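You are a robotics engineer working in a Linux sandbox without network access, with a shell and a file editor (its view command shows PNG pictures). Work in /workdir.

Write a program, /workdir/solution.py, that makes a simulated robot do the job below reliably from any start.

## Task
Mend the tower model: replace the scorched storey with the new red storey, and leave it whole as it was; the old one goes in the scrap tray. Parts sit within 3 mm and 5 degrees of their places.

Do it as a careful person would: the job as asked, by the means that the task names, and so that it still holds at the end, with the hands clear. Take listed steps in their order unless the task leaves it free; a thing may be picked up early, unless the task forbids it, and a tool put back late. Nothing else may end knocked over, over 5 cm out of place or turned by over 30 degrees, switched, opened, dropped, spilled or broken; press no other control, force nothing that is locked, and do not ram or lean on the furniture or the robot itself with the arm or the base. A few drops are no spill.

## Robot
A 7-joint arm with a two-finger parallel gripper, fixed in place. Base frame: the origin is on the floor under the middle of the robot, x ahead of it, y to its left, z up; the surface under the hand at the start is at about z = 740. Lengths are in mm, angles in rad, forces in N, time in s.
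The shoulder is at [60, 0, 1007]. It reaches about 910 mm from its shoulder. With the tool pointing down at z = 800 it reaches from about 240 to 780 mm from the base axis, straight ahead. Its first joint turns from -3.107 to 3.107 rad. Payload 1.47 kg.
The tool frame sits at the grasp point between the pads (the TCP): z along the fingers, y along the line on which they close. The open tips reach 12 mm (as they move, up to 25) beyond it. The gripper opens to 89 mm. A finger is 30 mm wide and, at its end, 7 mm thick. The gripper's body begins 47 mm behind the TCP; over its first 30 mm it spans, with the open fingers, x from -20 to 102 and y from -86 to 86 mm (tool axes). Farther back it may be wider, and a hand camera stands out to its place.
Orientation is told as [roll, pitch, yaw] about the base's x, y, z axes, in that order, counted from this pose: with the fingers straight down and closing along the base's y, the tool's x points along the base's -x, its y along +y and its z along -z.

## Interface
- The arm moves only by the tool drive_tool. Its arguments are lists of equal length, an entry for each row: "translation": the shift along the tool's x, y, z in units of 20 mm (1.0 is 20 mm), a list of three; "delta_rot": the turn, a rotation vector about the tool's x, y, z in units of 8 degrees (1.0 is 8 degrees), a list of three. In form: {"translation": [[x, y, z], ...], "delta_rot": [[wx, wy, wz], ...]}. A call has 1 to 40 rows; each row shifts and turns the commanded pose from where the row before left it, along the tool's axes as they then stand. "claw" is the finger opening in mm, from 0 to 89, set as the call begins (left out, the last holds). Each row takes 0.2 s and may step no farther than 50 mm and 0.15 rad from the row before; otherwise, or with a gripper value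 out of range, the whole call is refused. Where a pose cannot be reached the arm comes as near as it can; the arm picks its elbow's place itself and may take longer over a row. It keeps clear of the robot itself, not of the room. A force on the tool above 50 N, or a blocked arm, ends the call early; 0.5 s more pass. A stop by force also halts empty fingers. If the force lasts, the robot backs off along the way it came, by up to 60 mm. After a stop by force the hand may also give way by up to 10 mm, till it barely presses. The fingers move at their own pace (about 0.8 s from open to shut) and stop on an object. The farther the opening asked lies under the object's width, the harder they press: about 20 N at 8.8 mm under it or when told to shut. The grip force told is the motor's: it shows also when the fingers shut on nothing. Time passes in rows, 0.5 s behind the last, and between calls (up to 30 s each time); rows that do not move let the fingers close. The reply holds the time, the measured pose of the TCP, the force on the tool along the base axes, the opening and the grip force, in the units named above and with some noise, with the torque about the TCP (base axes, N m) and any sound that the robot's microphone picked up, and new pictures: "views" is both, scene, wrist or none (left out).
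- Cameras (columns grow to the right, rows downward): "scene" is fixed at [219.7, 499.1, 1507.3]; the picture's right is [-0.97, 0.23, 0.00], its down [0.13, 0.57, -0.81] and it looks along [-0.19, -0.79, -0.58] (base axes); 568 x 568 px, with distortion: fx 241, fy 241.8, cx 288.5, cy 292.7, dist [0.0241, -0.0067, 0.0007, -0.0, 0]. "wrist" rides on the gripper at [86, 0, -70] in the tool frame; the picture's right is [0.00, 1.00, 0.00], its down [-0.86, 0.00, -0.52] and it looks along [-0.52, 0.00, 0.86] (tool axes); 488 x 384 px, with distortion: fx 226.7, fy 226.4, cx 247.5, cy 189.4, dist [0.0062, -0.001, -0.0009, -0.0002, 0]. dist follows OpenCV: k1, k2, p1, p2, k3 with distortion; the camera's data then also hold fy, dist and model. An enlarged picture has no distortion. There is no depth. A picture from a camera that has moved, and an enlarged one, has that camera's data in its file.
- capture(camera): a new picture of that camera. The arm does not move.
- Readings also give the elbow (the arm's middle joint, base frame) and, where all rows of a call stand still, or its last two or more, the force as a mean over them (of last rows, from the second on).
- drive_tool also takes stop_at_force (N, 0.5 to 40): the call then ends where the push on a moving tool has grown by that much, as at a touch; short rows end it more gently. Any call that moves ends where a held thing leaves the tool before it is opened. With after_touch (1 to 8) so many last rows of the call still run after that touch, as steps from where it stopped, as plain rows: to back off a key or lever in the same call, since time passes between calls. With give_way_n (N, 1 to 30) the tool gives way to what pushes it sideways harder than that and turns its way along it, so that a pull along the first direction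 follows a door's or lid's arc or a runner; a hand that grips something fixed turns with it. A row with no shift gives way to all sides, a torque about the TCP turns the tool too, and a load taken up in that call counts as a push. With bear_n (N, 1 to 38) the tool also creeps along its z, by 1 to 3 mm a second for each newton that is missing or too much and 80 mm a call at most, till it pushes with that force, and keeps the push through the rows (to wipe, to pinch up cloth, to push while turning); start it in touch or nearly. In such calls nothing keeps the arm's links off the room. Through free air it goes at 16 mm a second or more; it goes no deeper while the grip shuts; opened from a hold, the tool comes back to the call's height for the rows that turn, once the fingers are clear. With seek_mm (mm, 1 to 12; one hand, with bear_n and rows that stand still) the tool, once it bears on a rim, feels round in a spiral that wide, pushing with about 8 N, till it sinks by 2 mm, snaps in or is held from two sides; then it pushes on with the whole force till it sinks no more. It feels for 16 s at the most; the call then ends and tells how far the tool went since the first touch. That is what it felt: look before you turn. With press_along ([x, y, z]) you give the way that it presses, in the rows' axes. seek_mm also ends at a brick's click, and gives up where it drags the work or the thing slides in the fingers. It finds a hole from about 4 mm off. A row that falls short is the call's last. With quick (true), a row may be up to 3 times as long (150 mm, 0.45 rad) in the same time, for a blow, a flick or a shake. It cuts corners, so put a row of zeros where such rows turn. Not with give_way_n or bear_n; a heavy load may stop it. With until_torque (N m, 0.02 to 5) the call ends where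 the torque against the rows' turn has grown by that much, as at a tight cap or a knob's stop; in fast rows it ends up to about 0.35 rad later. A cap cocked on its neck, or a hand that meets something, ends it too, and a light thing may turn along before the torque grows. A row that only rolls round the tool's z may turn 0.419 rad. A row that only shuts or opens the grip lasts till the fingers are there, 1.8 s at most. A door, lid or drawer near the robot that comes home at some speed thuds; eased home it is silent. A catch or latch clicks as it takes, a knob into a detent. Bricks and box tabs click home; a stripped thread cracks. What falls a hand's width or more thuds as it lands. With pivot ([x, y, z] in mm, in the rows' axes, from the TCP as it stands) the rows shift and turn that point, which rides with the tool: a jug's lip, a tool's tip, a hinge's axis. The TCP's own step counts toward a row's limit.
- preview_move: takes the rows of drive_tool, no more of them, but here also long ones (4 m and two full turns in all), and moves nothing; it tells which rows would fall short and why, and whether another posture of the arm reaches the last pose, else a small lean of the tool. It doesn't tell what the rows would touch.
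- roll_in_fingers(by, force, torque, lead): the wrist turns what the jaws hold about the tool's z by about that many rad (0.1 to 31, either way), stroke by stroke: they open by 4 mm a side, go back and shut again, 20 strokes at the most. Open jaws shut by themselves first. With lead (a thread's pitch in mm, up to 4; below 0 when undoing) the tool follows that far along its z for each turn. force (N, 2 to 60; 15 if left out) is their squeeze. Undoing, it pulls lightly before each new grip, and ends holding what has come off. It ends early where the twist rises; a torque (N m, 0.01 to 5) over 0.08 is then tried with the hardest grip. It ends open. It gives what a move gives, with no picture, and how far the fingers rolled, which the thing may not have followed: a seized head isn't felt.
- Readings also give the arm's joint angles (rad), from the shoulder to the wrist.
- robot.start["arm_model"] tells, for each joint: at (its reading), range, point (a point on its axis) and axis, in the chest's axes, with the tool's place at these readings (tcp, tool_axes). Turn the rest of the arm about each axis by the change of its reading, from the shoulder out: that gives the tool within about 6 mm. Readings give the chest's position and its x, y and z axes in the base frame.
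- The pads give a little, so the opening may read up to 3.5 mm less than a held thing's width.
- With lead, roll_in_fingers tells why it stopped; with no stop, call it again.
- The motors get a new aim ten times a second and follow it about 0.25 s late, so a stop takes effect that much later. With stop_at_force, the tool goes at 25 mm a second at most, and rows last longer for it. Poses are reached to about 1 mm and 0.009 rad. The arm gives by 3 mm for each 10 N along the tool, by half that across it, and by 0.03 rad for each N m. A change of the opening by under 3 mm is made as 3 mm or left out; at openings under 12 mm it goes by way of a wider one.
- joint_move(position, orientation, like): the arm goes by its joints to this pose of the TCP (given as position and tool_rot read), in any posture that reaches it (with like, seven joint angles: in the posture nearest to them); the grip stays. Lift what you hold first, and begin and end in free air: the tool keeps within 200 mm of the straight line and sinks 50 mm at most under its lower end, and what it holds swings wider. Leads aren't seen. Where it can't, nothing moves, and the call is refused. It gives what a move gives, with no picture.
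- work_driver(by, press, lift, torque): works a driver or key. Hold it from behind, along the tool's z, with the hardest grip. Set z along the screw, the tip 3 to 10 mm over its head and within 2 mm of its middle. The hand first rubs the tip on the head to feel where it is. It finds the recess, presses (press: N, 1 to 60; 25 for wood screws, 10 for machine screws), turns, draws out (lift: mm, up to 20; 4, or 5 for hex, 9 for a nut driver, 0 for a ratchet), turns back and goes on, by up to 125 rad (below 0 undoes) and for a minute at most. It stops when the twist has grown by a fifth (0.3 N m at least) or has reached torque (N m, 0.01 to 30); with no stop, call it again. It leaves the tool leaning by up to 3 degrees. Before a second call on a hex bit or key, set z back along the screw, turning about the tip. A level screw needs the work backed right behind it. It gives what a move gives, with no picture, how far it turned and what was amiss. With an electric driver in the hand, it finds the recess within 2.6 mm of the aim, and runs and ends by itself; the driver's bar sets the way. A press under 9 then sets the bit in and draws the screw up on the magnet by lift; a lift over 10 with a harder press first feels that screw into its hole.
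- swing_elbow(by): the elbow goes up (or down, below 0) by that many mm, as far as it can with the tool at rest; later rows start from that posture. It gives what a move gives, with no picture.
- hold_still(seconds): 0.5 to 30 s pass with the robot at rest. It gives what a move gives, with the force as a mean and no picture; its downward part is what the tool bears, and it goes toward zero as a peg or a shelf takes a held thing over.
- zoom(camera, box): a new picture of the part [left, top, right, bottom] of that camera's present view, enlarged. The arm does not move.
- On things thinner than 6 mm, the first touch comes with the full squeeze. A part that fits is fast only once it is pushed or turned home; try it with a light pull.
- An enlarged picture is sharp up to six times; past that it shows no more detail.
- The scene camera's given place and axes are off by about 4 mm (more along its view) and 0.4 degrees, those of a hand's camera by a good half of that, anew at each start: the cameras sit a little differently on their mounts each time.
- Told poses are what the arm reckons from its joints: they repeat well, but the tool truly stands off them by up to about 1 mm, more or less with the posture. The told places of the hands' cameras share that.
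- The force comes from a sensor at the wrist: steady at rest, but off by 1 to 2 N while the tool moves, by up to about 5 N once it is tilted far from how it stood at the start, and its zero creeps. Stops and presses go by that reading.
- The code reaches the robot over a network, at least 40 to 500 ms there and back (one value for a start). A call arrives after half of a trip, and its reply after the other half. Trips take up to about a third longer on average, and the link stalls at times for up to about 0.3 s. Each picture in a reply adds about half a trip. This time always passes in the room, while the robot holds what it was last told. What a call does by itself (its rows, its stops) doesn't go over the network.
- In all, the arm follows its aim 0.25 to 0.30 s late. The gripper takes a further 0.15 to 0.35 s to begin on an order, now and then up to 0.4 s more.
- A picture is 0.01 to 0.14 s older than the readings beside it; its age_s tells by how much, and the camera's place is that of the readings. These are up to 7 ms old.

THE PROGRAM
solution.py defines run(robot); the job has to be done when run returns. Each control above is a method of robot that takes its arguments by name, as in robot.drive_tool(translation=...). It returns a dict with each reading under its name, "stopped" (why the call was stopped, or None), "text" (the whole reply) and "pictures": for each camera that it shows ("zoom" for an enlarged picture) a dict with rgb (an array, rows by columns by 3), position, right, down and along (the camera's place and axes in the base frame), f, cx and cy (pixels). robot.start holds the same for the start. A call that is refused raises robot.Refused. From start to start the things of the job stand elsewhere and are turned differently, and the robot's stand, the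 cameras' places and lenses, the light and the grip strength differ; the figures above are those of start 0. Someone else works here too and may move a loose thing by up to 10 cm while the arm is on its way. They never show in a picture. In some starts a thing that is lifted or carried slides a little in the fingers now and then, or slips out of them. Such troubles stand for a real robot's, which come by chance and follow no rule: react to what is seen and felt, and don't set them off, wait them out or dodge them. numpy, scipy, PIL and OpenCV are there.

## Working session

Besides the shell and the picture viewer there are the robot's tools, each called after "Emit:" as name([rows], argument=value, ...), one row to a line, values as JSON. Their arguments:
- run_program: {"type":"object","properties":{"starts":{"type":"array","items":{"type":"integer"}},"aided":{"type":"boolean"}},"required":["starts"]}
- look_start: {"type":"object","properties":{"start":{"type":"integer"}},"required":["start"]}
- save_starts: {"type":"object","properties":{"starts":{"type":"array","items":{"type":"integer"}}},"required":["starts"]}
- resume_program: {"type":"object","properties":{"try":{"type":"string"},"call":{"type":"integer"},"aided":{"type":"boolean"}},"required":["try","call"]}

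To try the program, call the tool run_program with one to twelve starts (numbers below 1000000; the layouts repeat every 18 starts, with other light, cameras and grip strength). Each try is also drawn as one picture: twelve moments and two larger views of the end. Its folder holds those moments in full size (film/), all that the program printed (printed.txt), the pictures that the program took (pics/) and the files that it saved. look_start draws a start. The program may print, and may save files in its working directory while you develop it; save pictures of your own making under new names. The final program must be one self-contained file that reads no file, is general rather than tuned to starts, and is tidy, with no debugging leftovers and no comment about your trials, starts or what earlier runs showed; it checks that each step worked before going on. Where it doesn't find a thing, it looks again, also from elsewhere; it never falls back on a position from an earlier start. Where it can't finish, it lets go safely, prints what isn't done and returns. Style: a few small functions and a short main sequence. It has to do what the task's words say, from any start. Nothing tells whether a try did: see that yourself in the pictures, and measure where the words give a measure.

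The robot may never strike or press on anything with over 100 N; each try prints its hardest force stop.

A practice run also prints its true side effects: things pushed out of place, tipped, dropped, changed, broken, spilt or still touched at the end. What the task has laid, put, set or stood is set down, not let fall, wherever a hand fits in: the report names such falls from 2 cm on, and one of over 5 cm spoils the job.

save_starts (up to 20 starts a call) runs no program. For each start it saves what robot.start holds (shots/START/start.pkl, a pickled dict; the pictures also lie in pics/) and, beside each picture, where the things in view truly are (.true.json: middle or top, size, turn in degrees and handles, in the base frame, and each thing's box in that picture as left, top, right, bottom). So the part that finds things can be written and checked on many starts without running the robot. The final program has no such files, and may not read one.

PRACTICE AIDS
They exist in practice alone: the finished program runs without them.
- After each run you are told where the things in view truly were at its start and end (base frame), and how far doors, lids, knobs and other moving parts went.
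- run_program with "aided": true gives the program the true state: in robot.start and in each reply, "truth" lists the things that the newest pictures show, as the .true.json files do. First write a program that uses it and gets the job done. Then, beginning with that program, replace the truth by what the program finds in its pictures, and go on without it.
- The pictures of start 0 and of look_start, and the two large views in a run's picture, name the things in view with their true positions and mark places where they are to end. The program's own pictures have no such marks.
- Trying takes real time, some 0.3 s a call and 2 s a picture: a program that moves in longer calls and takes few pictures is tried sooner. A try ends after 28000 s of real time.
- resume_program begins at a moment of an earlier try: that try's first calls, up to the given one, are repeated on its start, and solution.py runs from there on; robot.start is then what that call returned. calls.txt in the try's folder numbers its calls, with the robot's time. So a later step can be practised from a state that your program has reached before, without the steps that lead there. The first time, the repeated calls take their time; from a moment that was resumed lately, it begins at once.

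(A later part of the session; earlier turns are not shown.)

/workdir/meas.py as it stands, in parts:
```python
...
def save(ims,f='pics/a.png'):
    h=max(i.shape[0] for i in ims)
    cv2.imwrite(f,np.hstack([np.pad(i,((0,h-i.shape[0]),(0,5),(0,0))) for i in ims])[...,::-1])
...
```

Emit:
run_program(starts=[200,201,202,203,204,205,206,207,208,209,210,211], aided=false)

```text
start 200: the program ran to its end; ended at 455 s after 348 calls; force stops 0; side effects: none; picture: runs/026_start200/film.png
truly, at the start (base frame, mm): grey storey middle [499.0, -357.0, 775.0], turned -135.0 degrees; red storey middle [627.0, -83.0, 759.0], turned -162.0 degrees; cream storey middle [495.0, -354.0, 837.0], turned -135.0 degrees; yellow storey middle [499.0, -357.0, 868.0], turned -135.0 degrees; blue storey middle [495.0, -354.0, 899.0], turned -135.0 degrees; white storey middle [499.0, -357.0, 930.0], turned -135.0 degrees; model roof middle [498.0, -357.0, 964.0], turned -135.0 degrees; scorched storey middle [499.0, -357.0, 806.0], turned -135.0 degrees; scrap tray top [304.0, -629.0, 744.0], turned -135.0 degrees
truly, at the end (base frame, mm): grey storey middle [498.0, -357.0, 775.0], turned -135.0 degrees; red storey middle [499.0, -357.0, 806.0], turned -135.0 degrees; cream storey middle [495.0, -353.0, 837.0], turned -135.0 degrees; yellow storey middle [498.0, -356.0, 868.0], turned -135.0 degrees; blue storey middle [495.0, -353.0, 899.0], turned -135.0 degrees; white storey middle [498.0, -357.0, 930.0], turned -135.0 degrees; model roof middle [499.0, -357.0, 964.0], turned -135.0 degrees; scorched storey middle [303.0, -630.0, 763.0], turned -134.0 degrees; scrap tray top [304.0, -629.0, 744.0], turned -135.0 degrees; tower baseboard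 middle [499.0, -357.0, 752.0], turned -135.0 degrees
The tower is mended.

start 201: the program ran to its end; ended at 495 s after 332 calls; force stops 0; side effects: none; picture: runs/026_start201/film.png
truly, at the start (base frame, mm): grey storey middle [499.0, -357.0, 775.0], turned -135.0 degrees; red storey middle [590.0, -203.0, 759.0], turned -172.0 degrees; cream storey middle [495.0, -354.0, 837.0], turned -135.0 degrees; yellow storey middle [499.0, -357.0, 868.0], turned -135.0 degrees; blue storey middle [495.0, -354.0, 899.0], turned -135.0 degrees; white storey middle [499.0, -357.0, 930.0], turned -135.0 degrees; model roof middle [498.0, -357.0, 964.0], turned -135.0 degrees; scorched storey middle [499.0, -357.0, 806.0], turned -135.0 degrees; scrap tray top [304.0, -629.0, 744.0], turned -135.0 degrees
truly, at the end (base frame, mm): grey storey middle [498.0, -357.0, 775.0], turned -135.0 degrees; red storey middle [498.0, -357.0, 806.0], turned -135.0 degrees; cream storey middle [495.0, -354.0, 837.0], turned -135.0 degrees; yellow storey middle [499.0, -357.0, 868.0], turned -135.0 degrees; blue storey middle [495.0, -354.0, 899.0], turned -135.0 degrees; white storey middle [498.0, -357.0, 930.0], turned -135.0 degrees; model roof middle [498.0, -357.0, 964.0], turned -135.0 degrees; scorched storey middle [305.0, -629.0, 763.0], turned 165.0 degrees; scrap tray top [304.0, -629.0, 744.0], turned -135.0 degrees; tower baseboard middle [499.0, -357.0, 752.0], turned -135.0 degrees
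The tower is mended.

start 202: the program ran to its end; ended at 498 s after 350 calls; force stops 0; side effects: none; picture: runs/026_start202/film.png
truly, at the start (base frame, mm): grey storey middle [499.0, -357.0, 775.0], turned -135.0 degrees; red storey middle [574.0, -184.0, 759.0], turned 138.0 degrees; cream storey middle [495.0, -354.0, 837.0], turned -135.0 degrees; yellow storey middle [499.0, -357.0, 868.0], turned -135.0 degrees; blue storey middle [495.0, -354.0, 899.0], turned -135.0 degrees; white storey middle [499.0, -357.0, 930.0], turned -135.0 degrees; model roof middle [499.0, -357.0, 964.0], turned -135.0 degrees; scorched storey middle [499.0, -357.0, 806.0], turned -135.0 degrees; scrap tray top [304.0, -629.0, 744.0], turned -135.0 degrees
truly, at the end (base frame, mm): grey storey middle [498.0, -357.0, 775.0], turned -135.0 degrees; red storey middle [498.0, -357.0, 806.0], turned -135.0 degrees; cream storey middle [494.0, -354.0, 837.0], turned -135.0 degrees; yellow storey middle [498.0, -358.0, 868.0], turned -135.0 degrees; blue storey middle [495.0, -355.0, 899.0], turned -135.0 degrees; white storey middle [498.0, -358.0, 930.0], turned -135.0 degrees; model roof middle [498.0, -358.0, 964.0], turned -135.0 degrees; scorched storey middle [303.0, -628.0, 763.0], turned -135.0 degrees; scrap tray top [304.0, -629.0, 744.0], turned -135.0 degrees; tower baseboard middle [499.0, -357.0, 752.0], turned -135.0 degrees
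The tower is mended.

start 203: the program ran to its end; ended at 461 s after 372 calls; force stops 0; side effects: none; picture: runs/026_start203/film.png
truly, at the start (base frame, mm): grey storey middle [534.0, -392.0, 775.0], turned -135.0 degrees; red storey middle [525.0, -169.0, 759.0], turned 118.0 degrees; cream storey middle [530.0, -389.0, 837.0], turned -135.0 degrees; yellow storey middle [534.0, -392.0, 868.0], turned -135.0 degrees; blue storey middle [530.0, -389.0, 899.0], turned -135.0 degrees; white storey middle [534.0, -392.0, 930.0], turned -135.0 degrees; model roof middle [534.0, -392.0, 964.0], turned -135.0 degrees; scorched storey middle [534.0, -392.0, 806.0], turned -135.0 degrees; scrap tray top [339.0, -665.0, 744.0], turned -135.0 degrees
truly, at the end (base frame, mm): grey storey middle [533.0, -393.0, 775.0], turned -135.0 degrees; red storey middle [533.0, -393.0, 806.0], turned -135.0 degrees; cream storey middle [530.0, -389.0, 837.0], turned -135.0 degrees; yellow storey middle [534.0, -393.0, 868.0], turned -135.0 degrees; blue storey middle [530.0, -389.0, 899.0], turned -135.0 degrees; white storey middle [534.0, -392.0, 930.0], turned -135.0 degrees; model roof middle [534.0, -392.0, 964.0], turned -136.0 degrees; scorched storey middle [338.0, -664.0, 763.0], turned -165.0 degrees; scrap tray top [339.0, -665.0, 744.0], turned -135.0 degrees; tower baseboard middle [534.0, -392.0, 752.0], turned -135.0 degrees
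the blue storey slipped out of the fingers; trying again
the cream storey slipped out of the fingers; trying again
The tower is mended.

start 204: the program ran to its end; ended at 408 s after 378 calls; force stops 0; side effects: none; picture: runs/026_start204/film.png
truly, at the start (base frame, mm): grey storey middle [569.0, -357.0, 775.0], turned -135.0 degrees; red storey middle [738.0, -186.0, 759.0], turned -81.0 degrees; cream storey middle [566.0, -354.0, 837.0], turned -135.0 degrees; yellow storey middle [569.0, -357.0, 868.0], turned -135.0 degrees; blue storey middle [566.0, -354.0, 899.0], turned -135.0 degrees; white storey middle [569.0, -357.0, 930.0], turned -135.0 degrees; model roof middle [569.0, -357.0, 964.0], turned -135.0 degrees; scorched storey middle [569.0, -357.0, 806.0], turned -135.0 degrees; scrap tray top [375.0, -629.0, 744.0], turned -135.0 degrees
truly, at the end (base frame, mm): grey storey middle [569.0, -357.0, 775.0], turned -135.0 degrees; red storey middle [570.0, -357.0, 806.0], turned -135.0 degrees; cream storey middle [566.0, -354.0, 837.0], turned -135.0 degrees; yellow storey middle [569.0, -357.0, 868.0], turned -135.0 degrees; blue storey middle [565.0, -354.0, 899.0], turned -135.0 degrees; white storey middle [569.0, -357.0, 930.0], turned -135.0 degrees; model roof middle [569.0, -357.0, 964.0], turned -135.0 degrees; scorched storey middle [373.0, -628.0, 763.0], turned -165.0 degrees; scrap tray top [375.0, -629.0, 744.0], turned -135.0 degrees; tower baseboard middle [569.0, -357.0, 752.0], turned -135.0 degrees
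the yellow storey slipped out of the fingers; trying again
the cream storey slipped out of the fingers; trying again
the roof slipped out of the fingers; trying again
The tower is mended.

start 205: the program ran to its end; ended at 457 s after 356 calls; force stops 0; side effects: none; picture: runs/026_start205/film.png
truly, at the start (base frame, mm): grey storey middle [499.0, -428.0, 775.0], turned -135.0 degrees; red storey middle [600.0, -279.0, 759.0], turned 173.0 degrees; cream storey middle [495.0, -424.0, 837.0], turned -135.0 degrees; yellow storey middle [499.0, -428.0, 868.0], turned -135.0 degrees; blue storey middle [495.0, -424.0, 899.0], turned -135.0 degrees; white storey middle [499.0, -428.0, 930.0], turned -135.0 degrees; model roof middle [498.0, -428.0, 964.0], turned -135.0 degrees; scorched storey middle [499.0, -428.0, 806.0], turned -135.0 degrees; scrap tray top [304.0, -700.0, 744.0], turned -135.0 degrees
truly, at the end (base frame, mm): grey storey middle [499.0, -428.0, 775.0], turned -135.0 degrees; red storey middle [498.0, -429.0, 806.0], turned -135.0 degrees; cream storey middle [495.0, -425.0, 837.0], turned -135.0 degrees; yellow storey middle [498.0, -428.0, 868.0], turned -135.0 degrees; blue storey middle [494.0, -425.0, 899.0], turned -135.0 degrees; white storey middle [498.0, -429.0, 930.0], turned -135.0 degrees; model roof middle [498.0, -429.0, 964.0], turned -135.0 degrees; scorched storey middle [304.0, -702.0, 763.0], turned -135.0 degrees; scrap tray top [304.0, -700.0, 744.0], turned -135.0 degrees; tower baseboard middle [499.0, -428.0, 752.0], turned -135.0 degrees
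the roof is not where it should be; trying again
The tower is mended.

start 206: the program ran to its end; ended at 424 s after 375 calls; force stops 0; side effects: none; picture: runs/026_start206/film.png
truly, at the start (base frame, mm): grey storey middle [499.0, -357.0, 775.0], turned -135.0 degrees; red storey middle [542.0, -128.0, 759.0], turned 54.0 degrees; cream storey middle [495.0, -354.0, 837.0], turned -135.0 degrees; yellow storey middle [499.0, -357.0, 868.0], turned -135.0 degrees; blue storey middle [495.0, -354.0, 899.0], turned -135.0 degrees; white storey middle [499.0, -357.0, 930.0], turned -135.0 degrees; model roof middle [498.0, -357.0, 964.0], turned -135.0 degrees; scorched storey middle [499.0, -357.0, 806.0], turned -135.0 degrees; scrap tray top [304.0, -629.0, 744.0], turned -135.0 degrees
truly, at the end (base frame, mm): grey storey middle [499.0, -357.0, 775.0], turned -135.0 degrees; red storey middle [498.0, -357.0, 806.0], turned -135.0 degrees; cream storey middle [495.0, -353.0, 837.0], turned -135.0 degrees; yellow storey middle [498.0, -357.0, 868.0], turned -135.0 degrees; blue storey middle [495.0, -353.0, 899.0], turned -135.0 degrees; white storey middle [499.0, -357.0, 930.0], turned -135.0 degrees; model roof middle [498.0, -358.0, 964.0], turned -135.0 degrees; scorched storey middle [301.0, -630.0, 763.0], turned -135.0 degrees; scrap tray top [304.0, -629.0, 744.0], turned -135.0 degrees; tower baseboard middle [499.0, -357.0, 752.0], turned -135.0 degrees
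the cream storey slipped out of the fingers; trying again
The tower is mended.

start 207: the program ran to its end; ended at 408 s after 336 calls; force stops 0; side effects: none; picture: runs/026_start207/film.png
truly, at the start (base frame, mm): grey storey middle [499.0, -357.0, 775.0], turned -135.0 degrees; red storey middle [614.0, -259.0, 759.0], turned 58.0 degrees; cream storey middle [495.0, -354.0, 837.0], turned -135.0 degrees; yellow storey middle [499.0, -357.0, 868.0], turned -135.0 degrees; blue storey middle [495.0, -354.0, 899.0], turned -135.0 degrees; white storey middle [499.0, -357.0, 930.0], turned -135.0 degrees; model roof middle [498.0, -357.0, 964.0], turned -135.0 degrees; scorched storey middle [499.0, -357.0, 806.0], turned -135.0 degrees; scrap tray top [304.0, -629.0, 744.0], turned -135.0 degrees
truly, at the end (base frame, mm): grey storey middle [498.0, -357.0, 775.0], turned -135.0 degrees; red storey middle [498.0, -357.0, 806.0], turned -135.0 degrees; cream storey middle [495.0, -352.0, 837.0], turned -135.0 degrees; yellow storey middle [498.0, -356.0, 868.0], turned -135.0 degrees; blue storey middle [495.0, -352.0, 899.0], turned -135.0 degrees; white storey middle [498.0, -356.0, 930.0], turned -135.0 degrees; model roof middle [499.0, -356.0, 964.0], turned -135.0 degrees; scorched storey middle [304.0, -628.0, 763.0], turned -135.0 degrees; scrap tray top [304.0, -629.0, 744.0], turned -135.0 degrees; tower baseboard middle [499.0, -357.0, 752.0], turned -135.0 degrees
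The tower is mended.

start 208: the program ran to its end; ended at 462 s after 368 calls; force stops 0; side effects: none; picture: runs/026_start208/film.png
truly, at the start (base frame, mm): grey storey middle [499.0, -357.0, 775.0], turned -135.0 degrees; red storey middle [651.0, -244.0, 759.0], turned 99.0 degrees; cream storey middle [495.0, -354.0, 837.0], turned -135.0 degrees; yellow storey middle [499.0, -357.0, 868.0], turned -135.0 degrees; blue storey middle [495.0, -354.0, 899.0], turned -135.0 degrees; white storey middle [499.0, -357.0, 930.0], turned -135.0 degrees; model roof middle [498.0, -357.0, 964.0], turned -135.0 degrees; scorched storey middle [499.0, -357.0, 806.0], turned -135.0 degrees; scrap tray top [304.0, -629.0, 744.0], turned -135.0 degrees
truly, at the end (base frame, mm): grey storey middle [498.0, -357.0, 775.0], turned -135.0 degrees; red storey middle [498.0, -357.0, 806.0], turned -135.0 degrees; cream storey middle [495.0, -353.0, 837.0], turned -135.0 degrees; yellow storey middle [498.0, -357.0, 868.0], turned -135.0 degrees; blue storey middle [495.0, -354.0, 899.0], turned -135.0 degrees; white storey middle [499.0, -357.0, 930.0], turned -135.0 degrees; model roof middle [499.0, -358.0, 964.0], turned -135.0 degrees; scorched storey middle [304.0, -629.0, 763.0], turned -135.0 degrees; scrap tray top [304.0, -629.0, 744.0], turned -135.0 degrees; tower baseboard middle [499.0, -357.0, 752.0], turned -135.0 degrees
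the roof is not where it was seen; trying again
The tower is mended.

start 209: the program ran to its end; ended at 455 s after 338 calls; force stops 0; side effects: none; picture: runs/026_start209/film.png
truly, at the start (base frame, mm): grey storey middle [569.0, -357.0, 775.0], turned -135.0 degrees; red storey middle [620.0, -163.0, 759.0], turned 74.0 degrees; cream storey middle [566.0, -354.0, 837.0], turned -135.0 degrees; yellow storey middle [569.0, -357.0, 868.0], turned -135.0 degrees; blue storey middle [566.0, -354.0, 899.0], turned -135.0 degrees; white storey middle [569.0, -357.0, 930.0], turned -135.0 degrees; model roof middle [569.0, -357.0, 964.0], turned -135.0 degrees; scorched storey middle [569.0, -357.0, 806.0], turned -135.0 degrees; scrap tray top [375.0, -629.0, 744.0], turned -135.0 degrees
truly, at the end (base frame, mm): grey storey middle [569.0, -357.0, 775.0], turned -135.0 degrees; red storey middle [568.0, -357.0, 806.0], turned -135.0 degrees; cream storey middle [564.0, -353.0, 837.0], turned -135.0 degrees; yellow storey middle [568.0, -358.0, 868.0], turned -135.0 degrees; blue storey middle [564.0, -354.0, 899.0], turned -135.0 degrees; white storey middle [568.0, -358.0, 930.0], turned -135.0 degrees; model roof middle [568.0, -358.0, 964.0], turned -136.0 degrees; scorched storey middle [372.0, -629.0, 763.0], turned -165.0 degrees; scrap tray top [375.0, -629.0, 744.0], turned -135.0 degrees; tower baseboard middle [569.0, -357.0, 752.0], turned -135.0 degrees
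The tower is mended.

start 210: the program ran to its end; ended at 444 s after 345 calls; force stops 0; side effects: none; picture: runs/026_start210/film.png
truly, at the start (base frame, mm): grey storey middle [569.0, -428.0, 775.0], turned -135.0 degrees; red storey middle [613.0, -269.0, 759.0], turned -161.0 degrees; cream storey middle [566.0, -424.0, 837.0], turned -135.0 degrees; yellow storey middle [569.0, -428.0, 868.0], turned -135.0 degrees; blue storey middle [566.0, -424.0, 899.0], turned -135.0 degrees; white storey middle [569.0, -428.0, 930.0], turned -135.0 degrees; model roof middle [569.0, -428.0, 964.0], turned -135.0 degrees; scorched storey middle [569.0, -428.0, 806.0], turned -135.0 degrees; scrap tray top [375.0, -700.0, 744.0], turned -135.0 degrees
truly, at the end (base frame, mm): grey storey middle [569.0, -428.0, 775.0], turned -135.0 degrees; red storey middle [569.0, -428.0, 806.0], turned -135.0 degrees; cream storey middle [566.0, -425.0, 837.0], turned -135.0 degrees; yellow storey middle [570.0, -428.0, 868.0], turned -135.0 degrees; blue storey middle [566.0, -424.0, 899.0], turned -135.0 degrees; white storey middle [569.0, -428.0, 930.0], turned -135.0 degrees; model roof middle [570.0, -428.0, 964.0], turned -135.0 degrees; scorched storey middle [374.0, -699.0, 763.0], turned -135.0 degrees; scrap tray top [375.0, -700.0, 744.0], turned -135.0 degrees; tower baseboard middle [569.0, -428.0, 752.0], turned -135.0 degrees
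The tower is mended.

start 211: the program ran to its end; ended at 365 s after 340 calls; force stops 0; side effects: none; picture: runs/026_start211/film.png
truly, at the start (base frame, mm): grey storey middle [499.0, -357.0, 775.0], turned -135.0 degrees; red storey middle [382.0, -181.0, 759.0], turned 32.0 degrees; cream storey middle [495.0, -354.0, 837.0], turned -135.0 degrees; yellow storey middle [499.0, -357.0, 868.0], turned -135.0 degrees; blue storey middle [495.0, -354.0, 899.0], turned -135.0 degrees; white storey middle [499.0, -357.0, 930.0], turned -135.0 degrees; model roof middle [499.0, -357.0, 964.0], turned -135.0 degrees; scorched storey middle [499.0, -357.0, 806.0], turned -135.0 degrees; scrap tray top [304.0, -629.0, 744.0], turned -135.0 degrees
truly, at the end (base frame, mm): grey storey middle [499.0, -357.0, 775.0], turned -135.0 degrees; red storey middle [499.0, -357.0, 806.0], turned -134.0 degrees; cream storey middle [495.0, -353.0, 837.0], turned -135.0 degrees; yellow storey middle [499.0, -356.0, 868.0], turned -135.0 degrees; blue storey middle [495.0, -352.0, 899.0], turned -135.0 degrees; white storey middle [499.0, -356.0, 930.0], turned -134.0 degrees; model roof middle [499.0, -356.0, 964.0], turned -134.0 degrees; scorched storey middle [306.0, -628.0, 763.0], turned -135.0 degrees; scrap tray top [304.0, -629.0, 744.0], turned -135.0 degrees; tower baseboard middle [499.0, -357.0, 752.0], turned -135.0 degrees
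The tower is mended.
```

View /workdir/runs/026_start204/film.png

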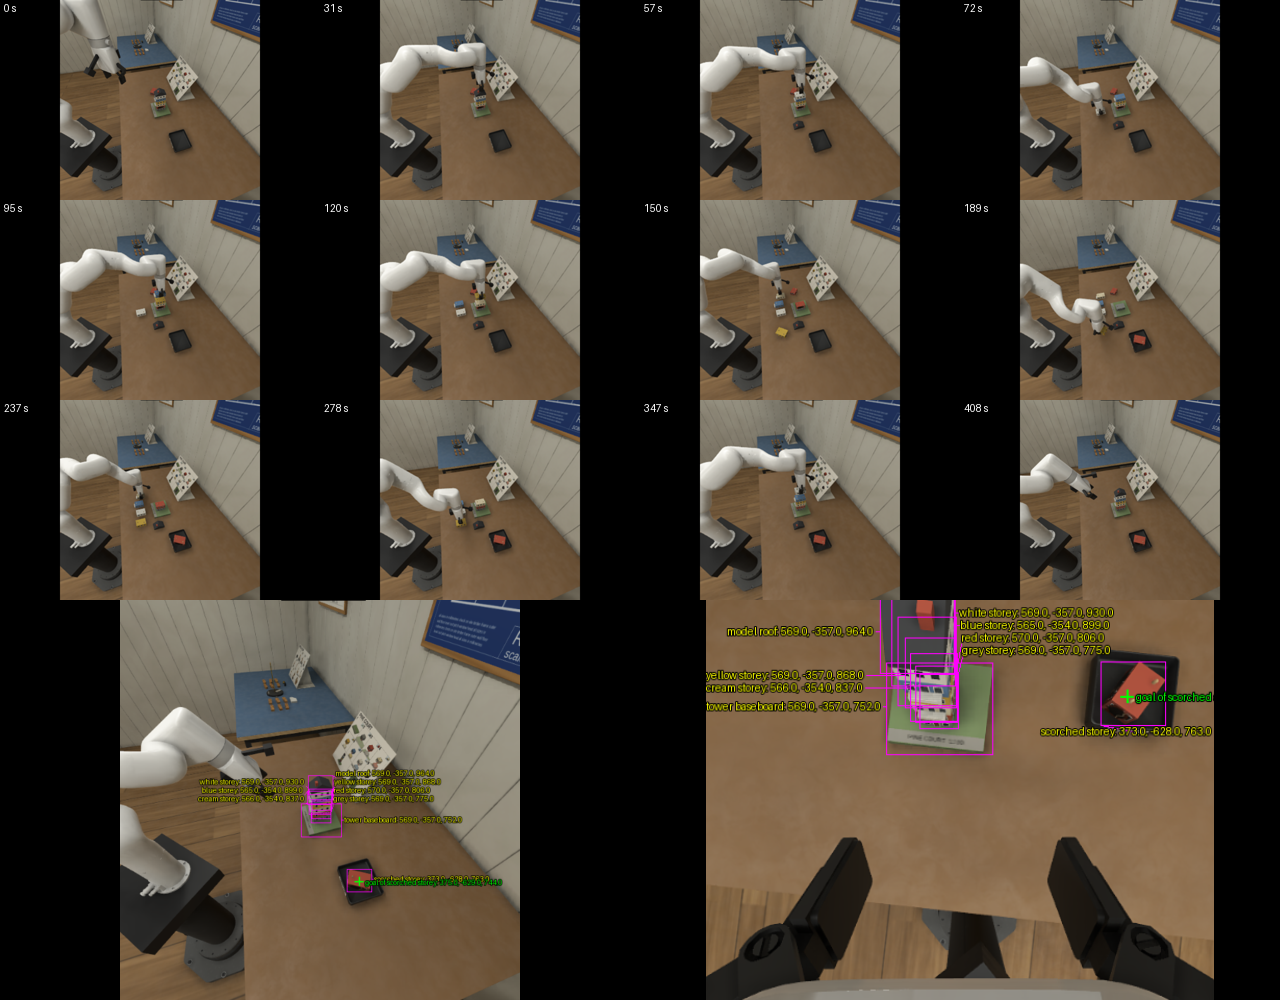

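```bash
cd /workdir && cmp solution.py clean.py && echo same; ls runs/026_start205 runs/026_start205/film; ls runs/026_start205/pics | wc -l; for s in 203 204 206; do echo == $s; grep -n -i "left the tool\|thud\|sound" runs/026_start$s/calls.txt | cut -c1-260 | head; done; head -5 runs/026_start205/calls.txt | cut -c1-200
```

```text
same
runs/026_start205:
calls.txt
film
film.png
pics
printed.txt
solution.py

runs/026_start205/film:
00_0s.png
01_27s.png
02_57s.png
03_80s.png
04_104s.png
05_132s.png
06_157s.png
07_197s.png
08_244s.png
09_303s.png
10_377s.png
11_457s.png
240
== 203
== 204
== 206
1 0.5 s zoom
2 0.9 s zoom
3 2.4 s preview_move
4 8.2 s drive_tool
5 8.4 s zoom
```

```bash
cd /workdir && python - <<'E'
from PIL import Image, ImageDraw
import glob
rows=[]
W=Image.new('RGB',(6*300,2*320))
for r,s in enumerate((205,208)):
    fs=sorted(glob.glob(f'runs/026_start{s}/film/*.png'))
    for c,i in enumerate((2,6,8,9,10,11)):
        im=Image.open(fs[i]).convert('RGB'); w,h=im.size
        im=im.crop((int(w*.25),int(h*.33),int(w*.75),int(h*.83))).resize((300,300),Image.LANCZOS)
        W.paste(im,(c*300,r*320+20)); ImageDraw.Draw(W).text((c*300+4,r*320+4),f'{s} {fs[i].split("/")[-1]}')
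W.save('pics/roof_check.png')
E
```

```text
(no output)
```

View /workdir/pics/roof_check.png

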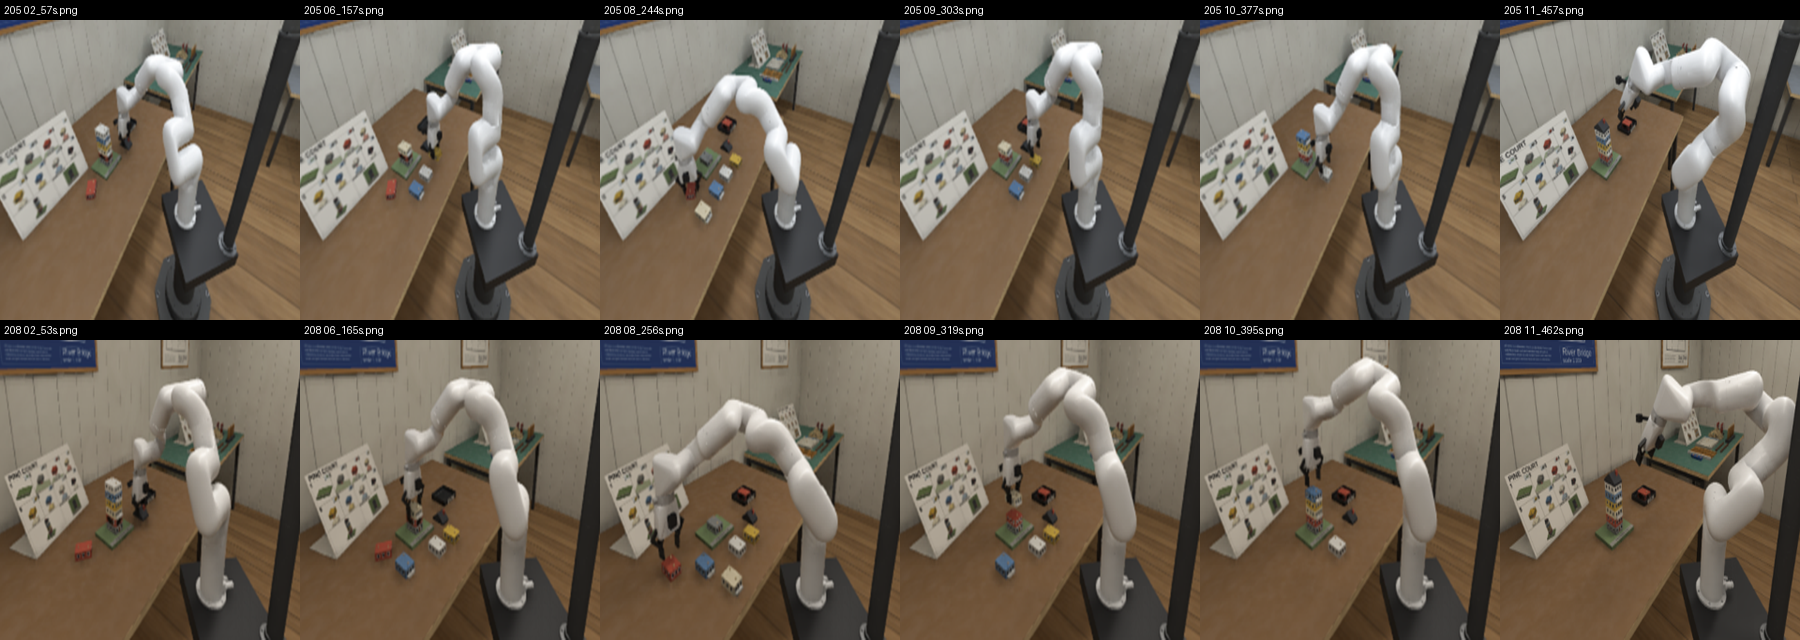

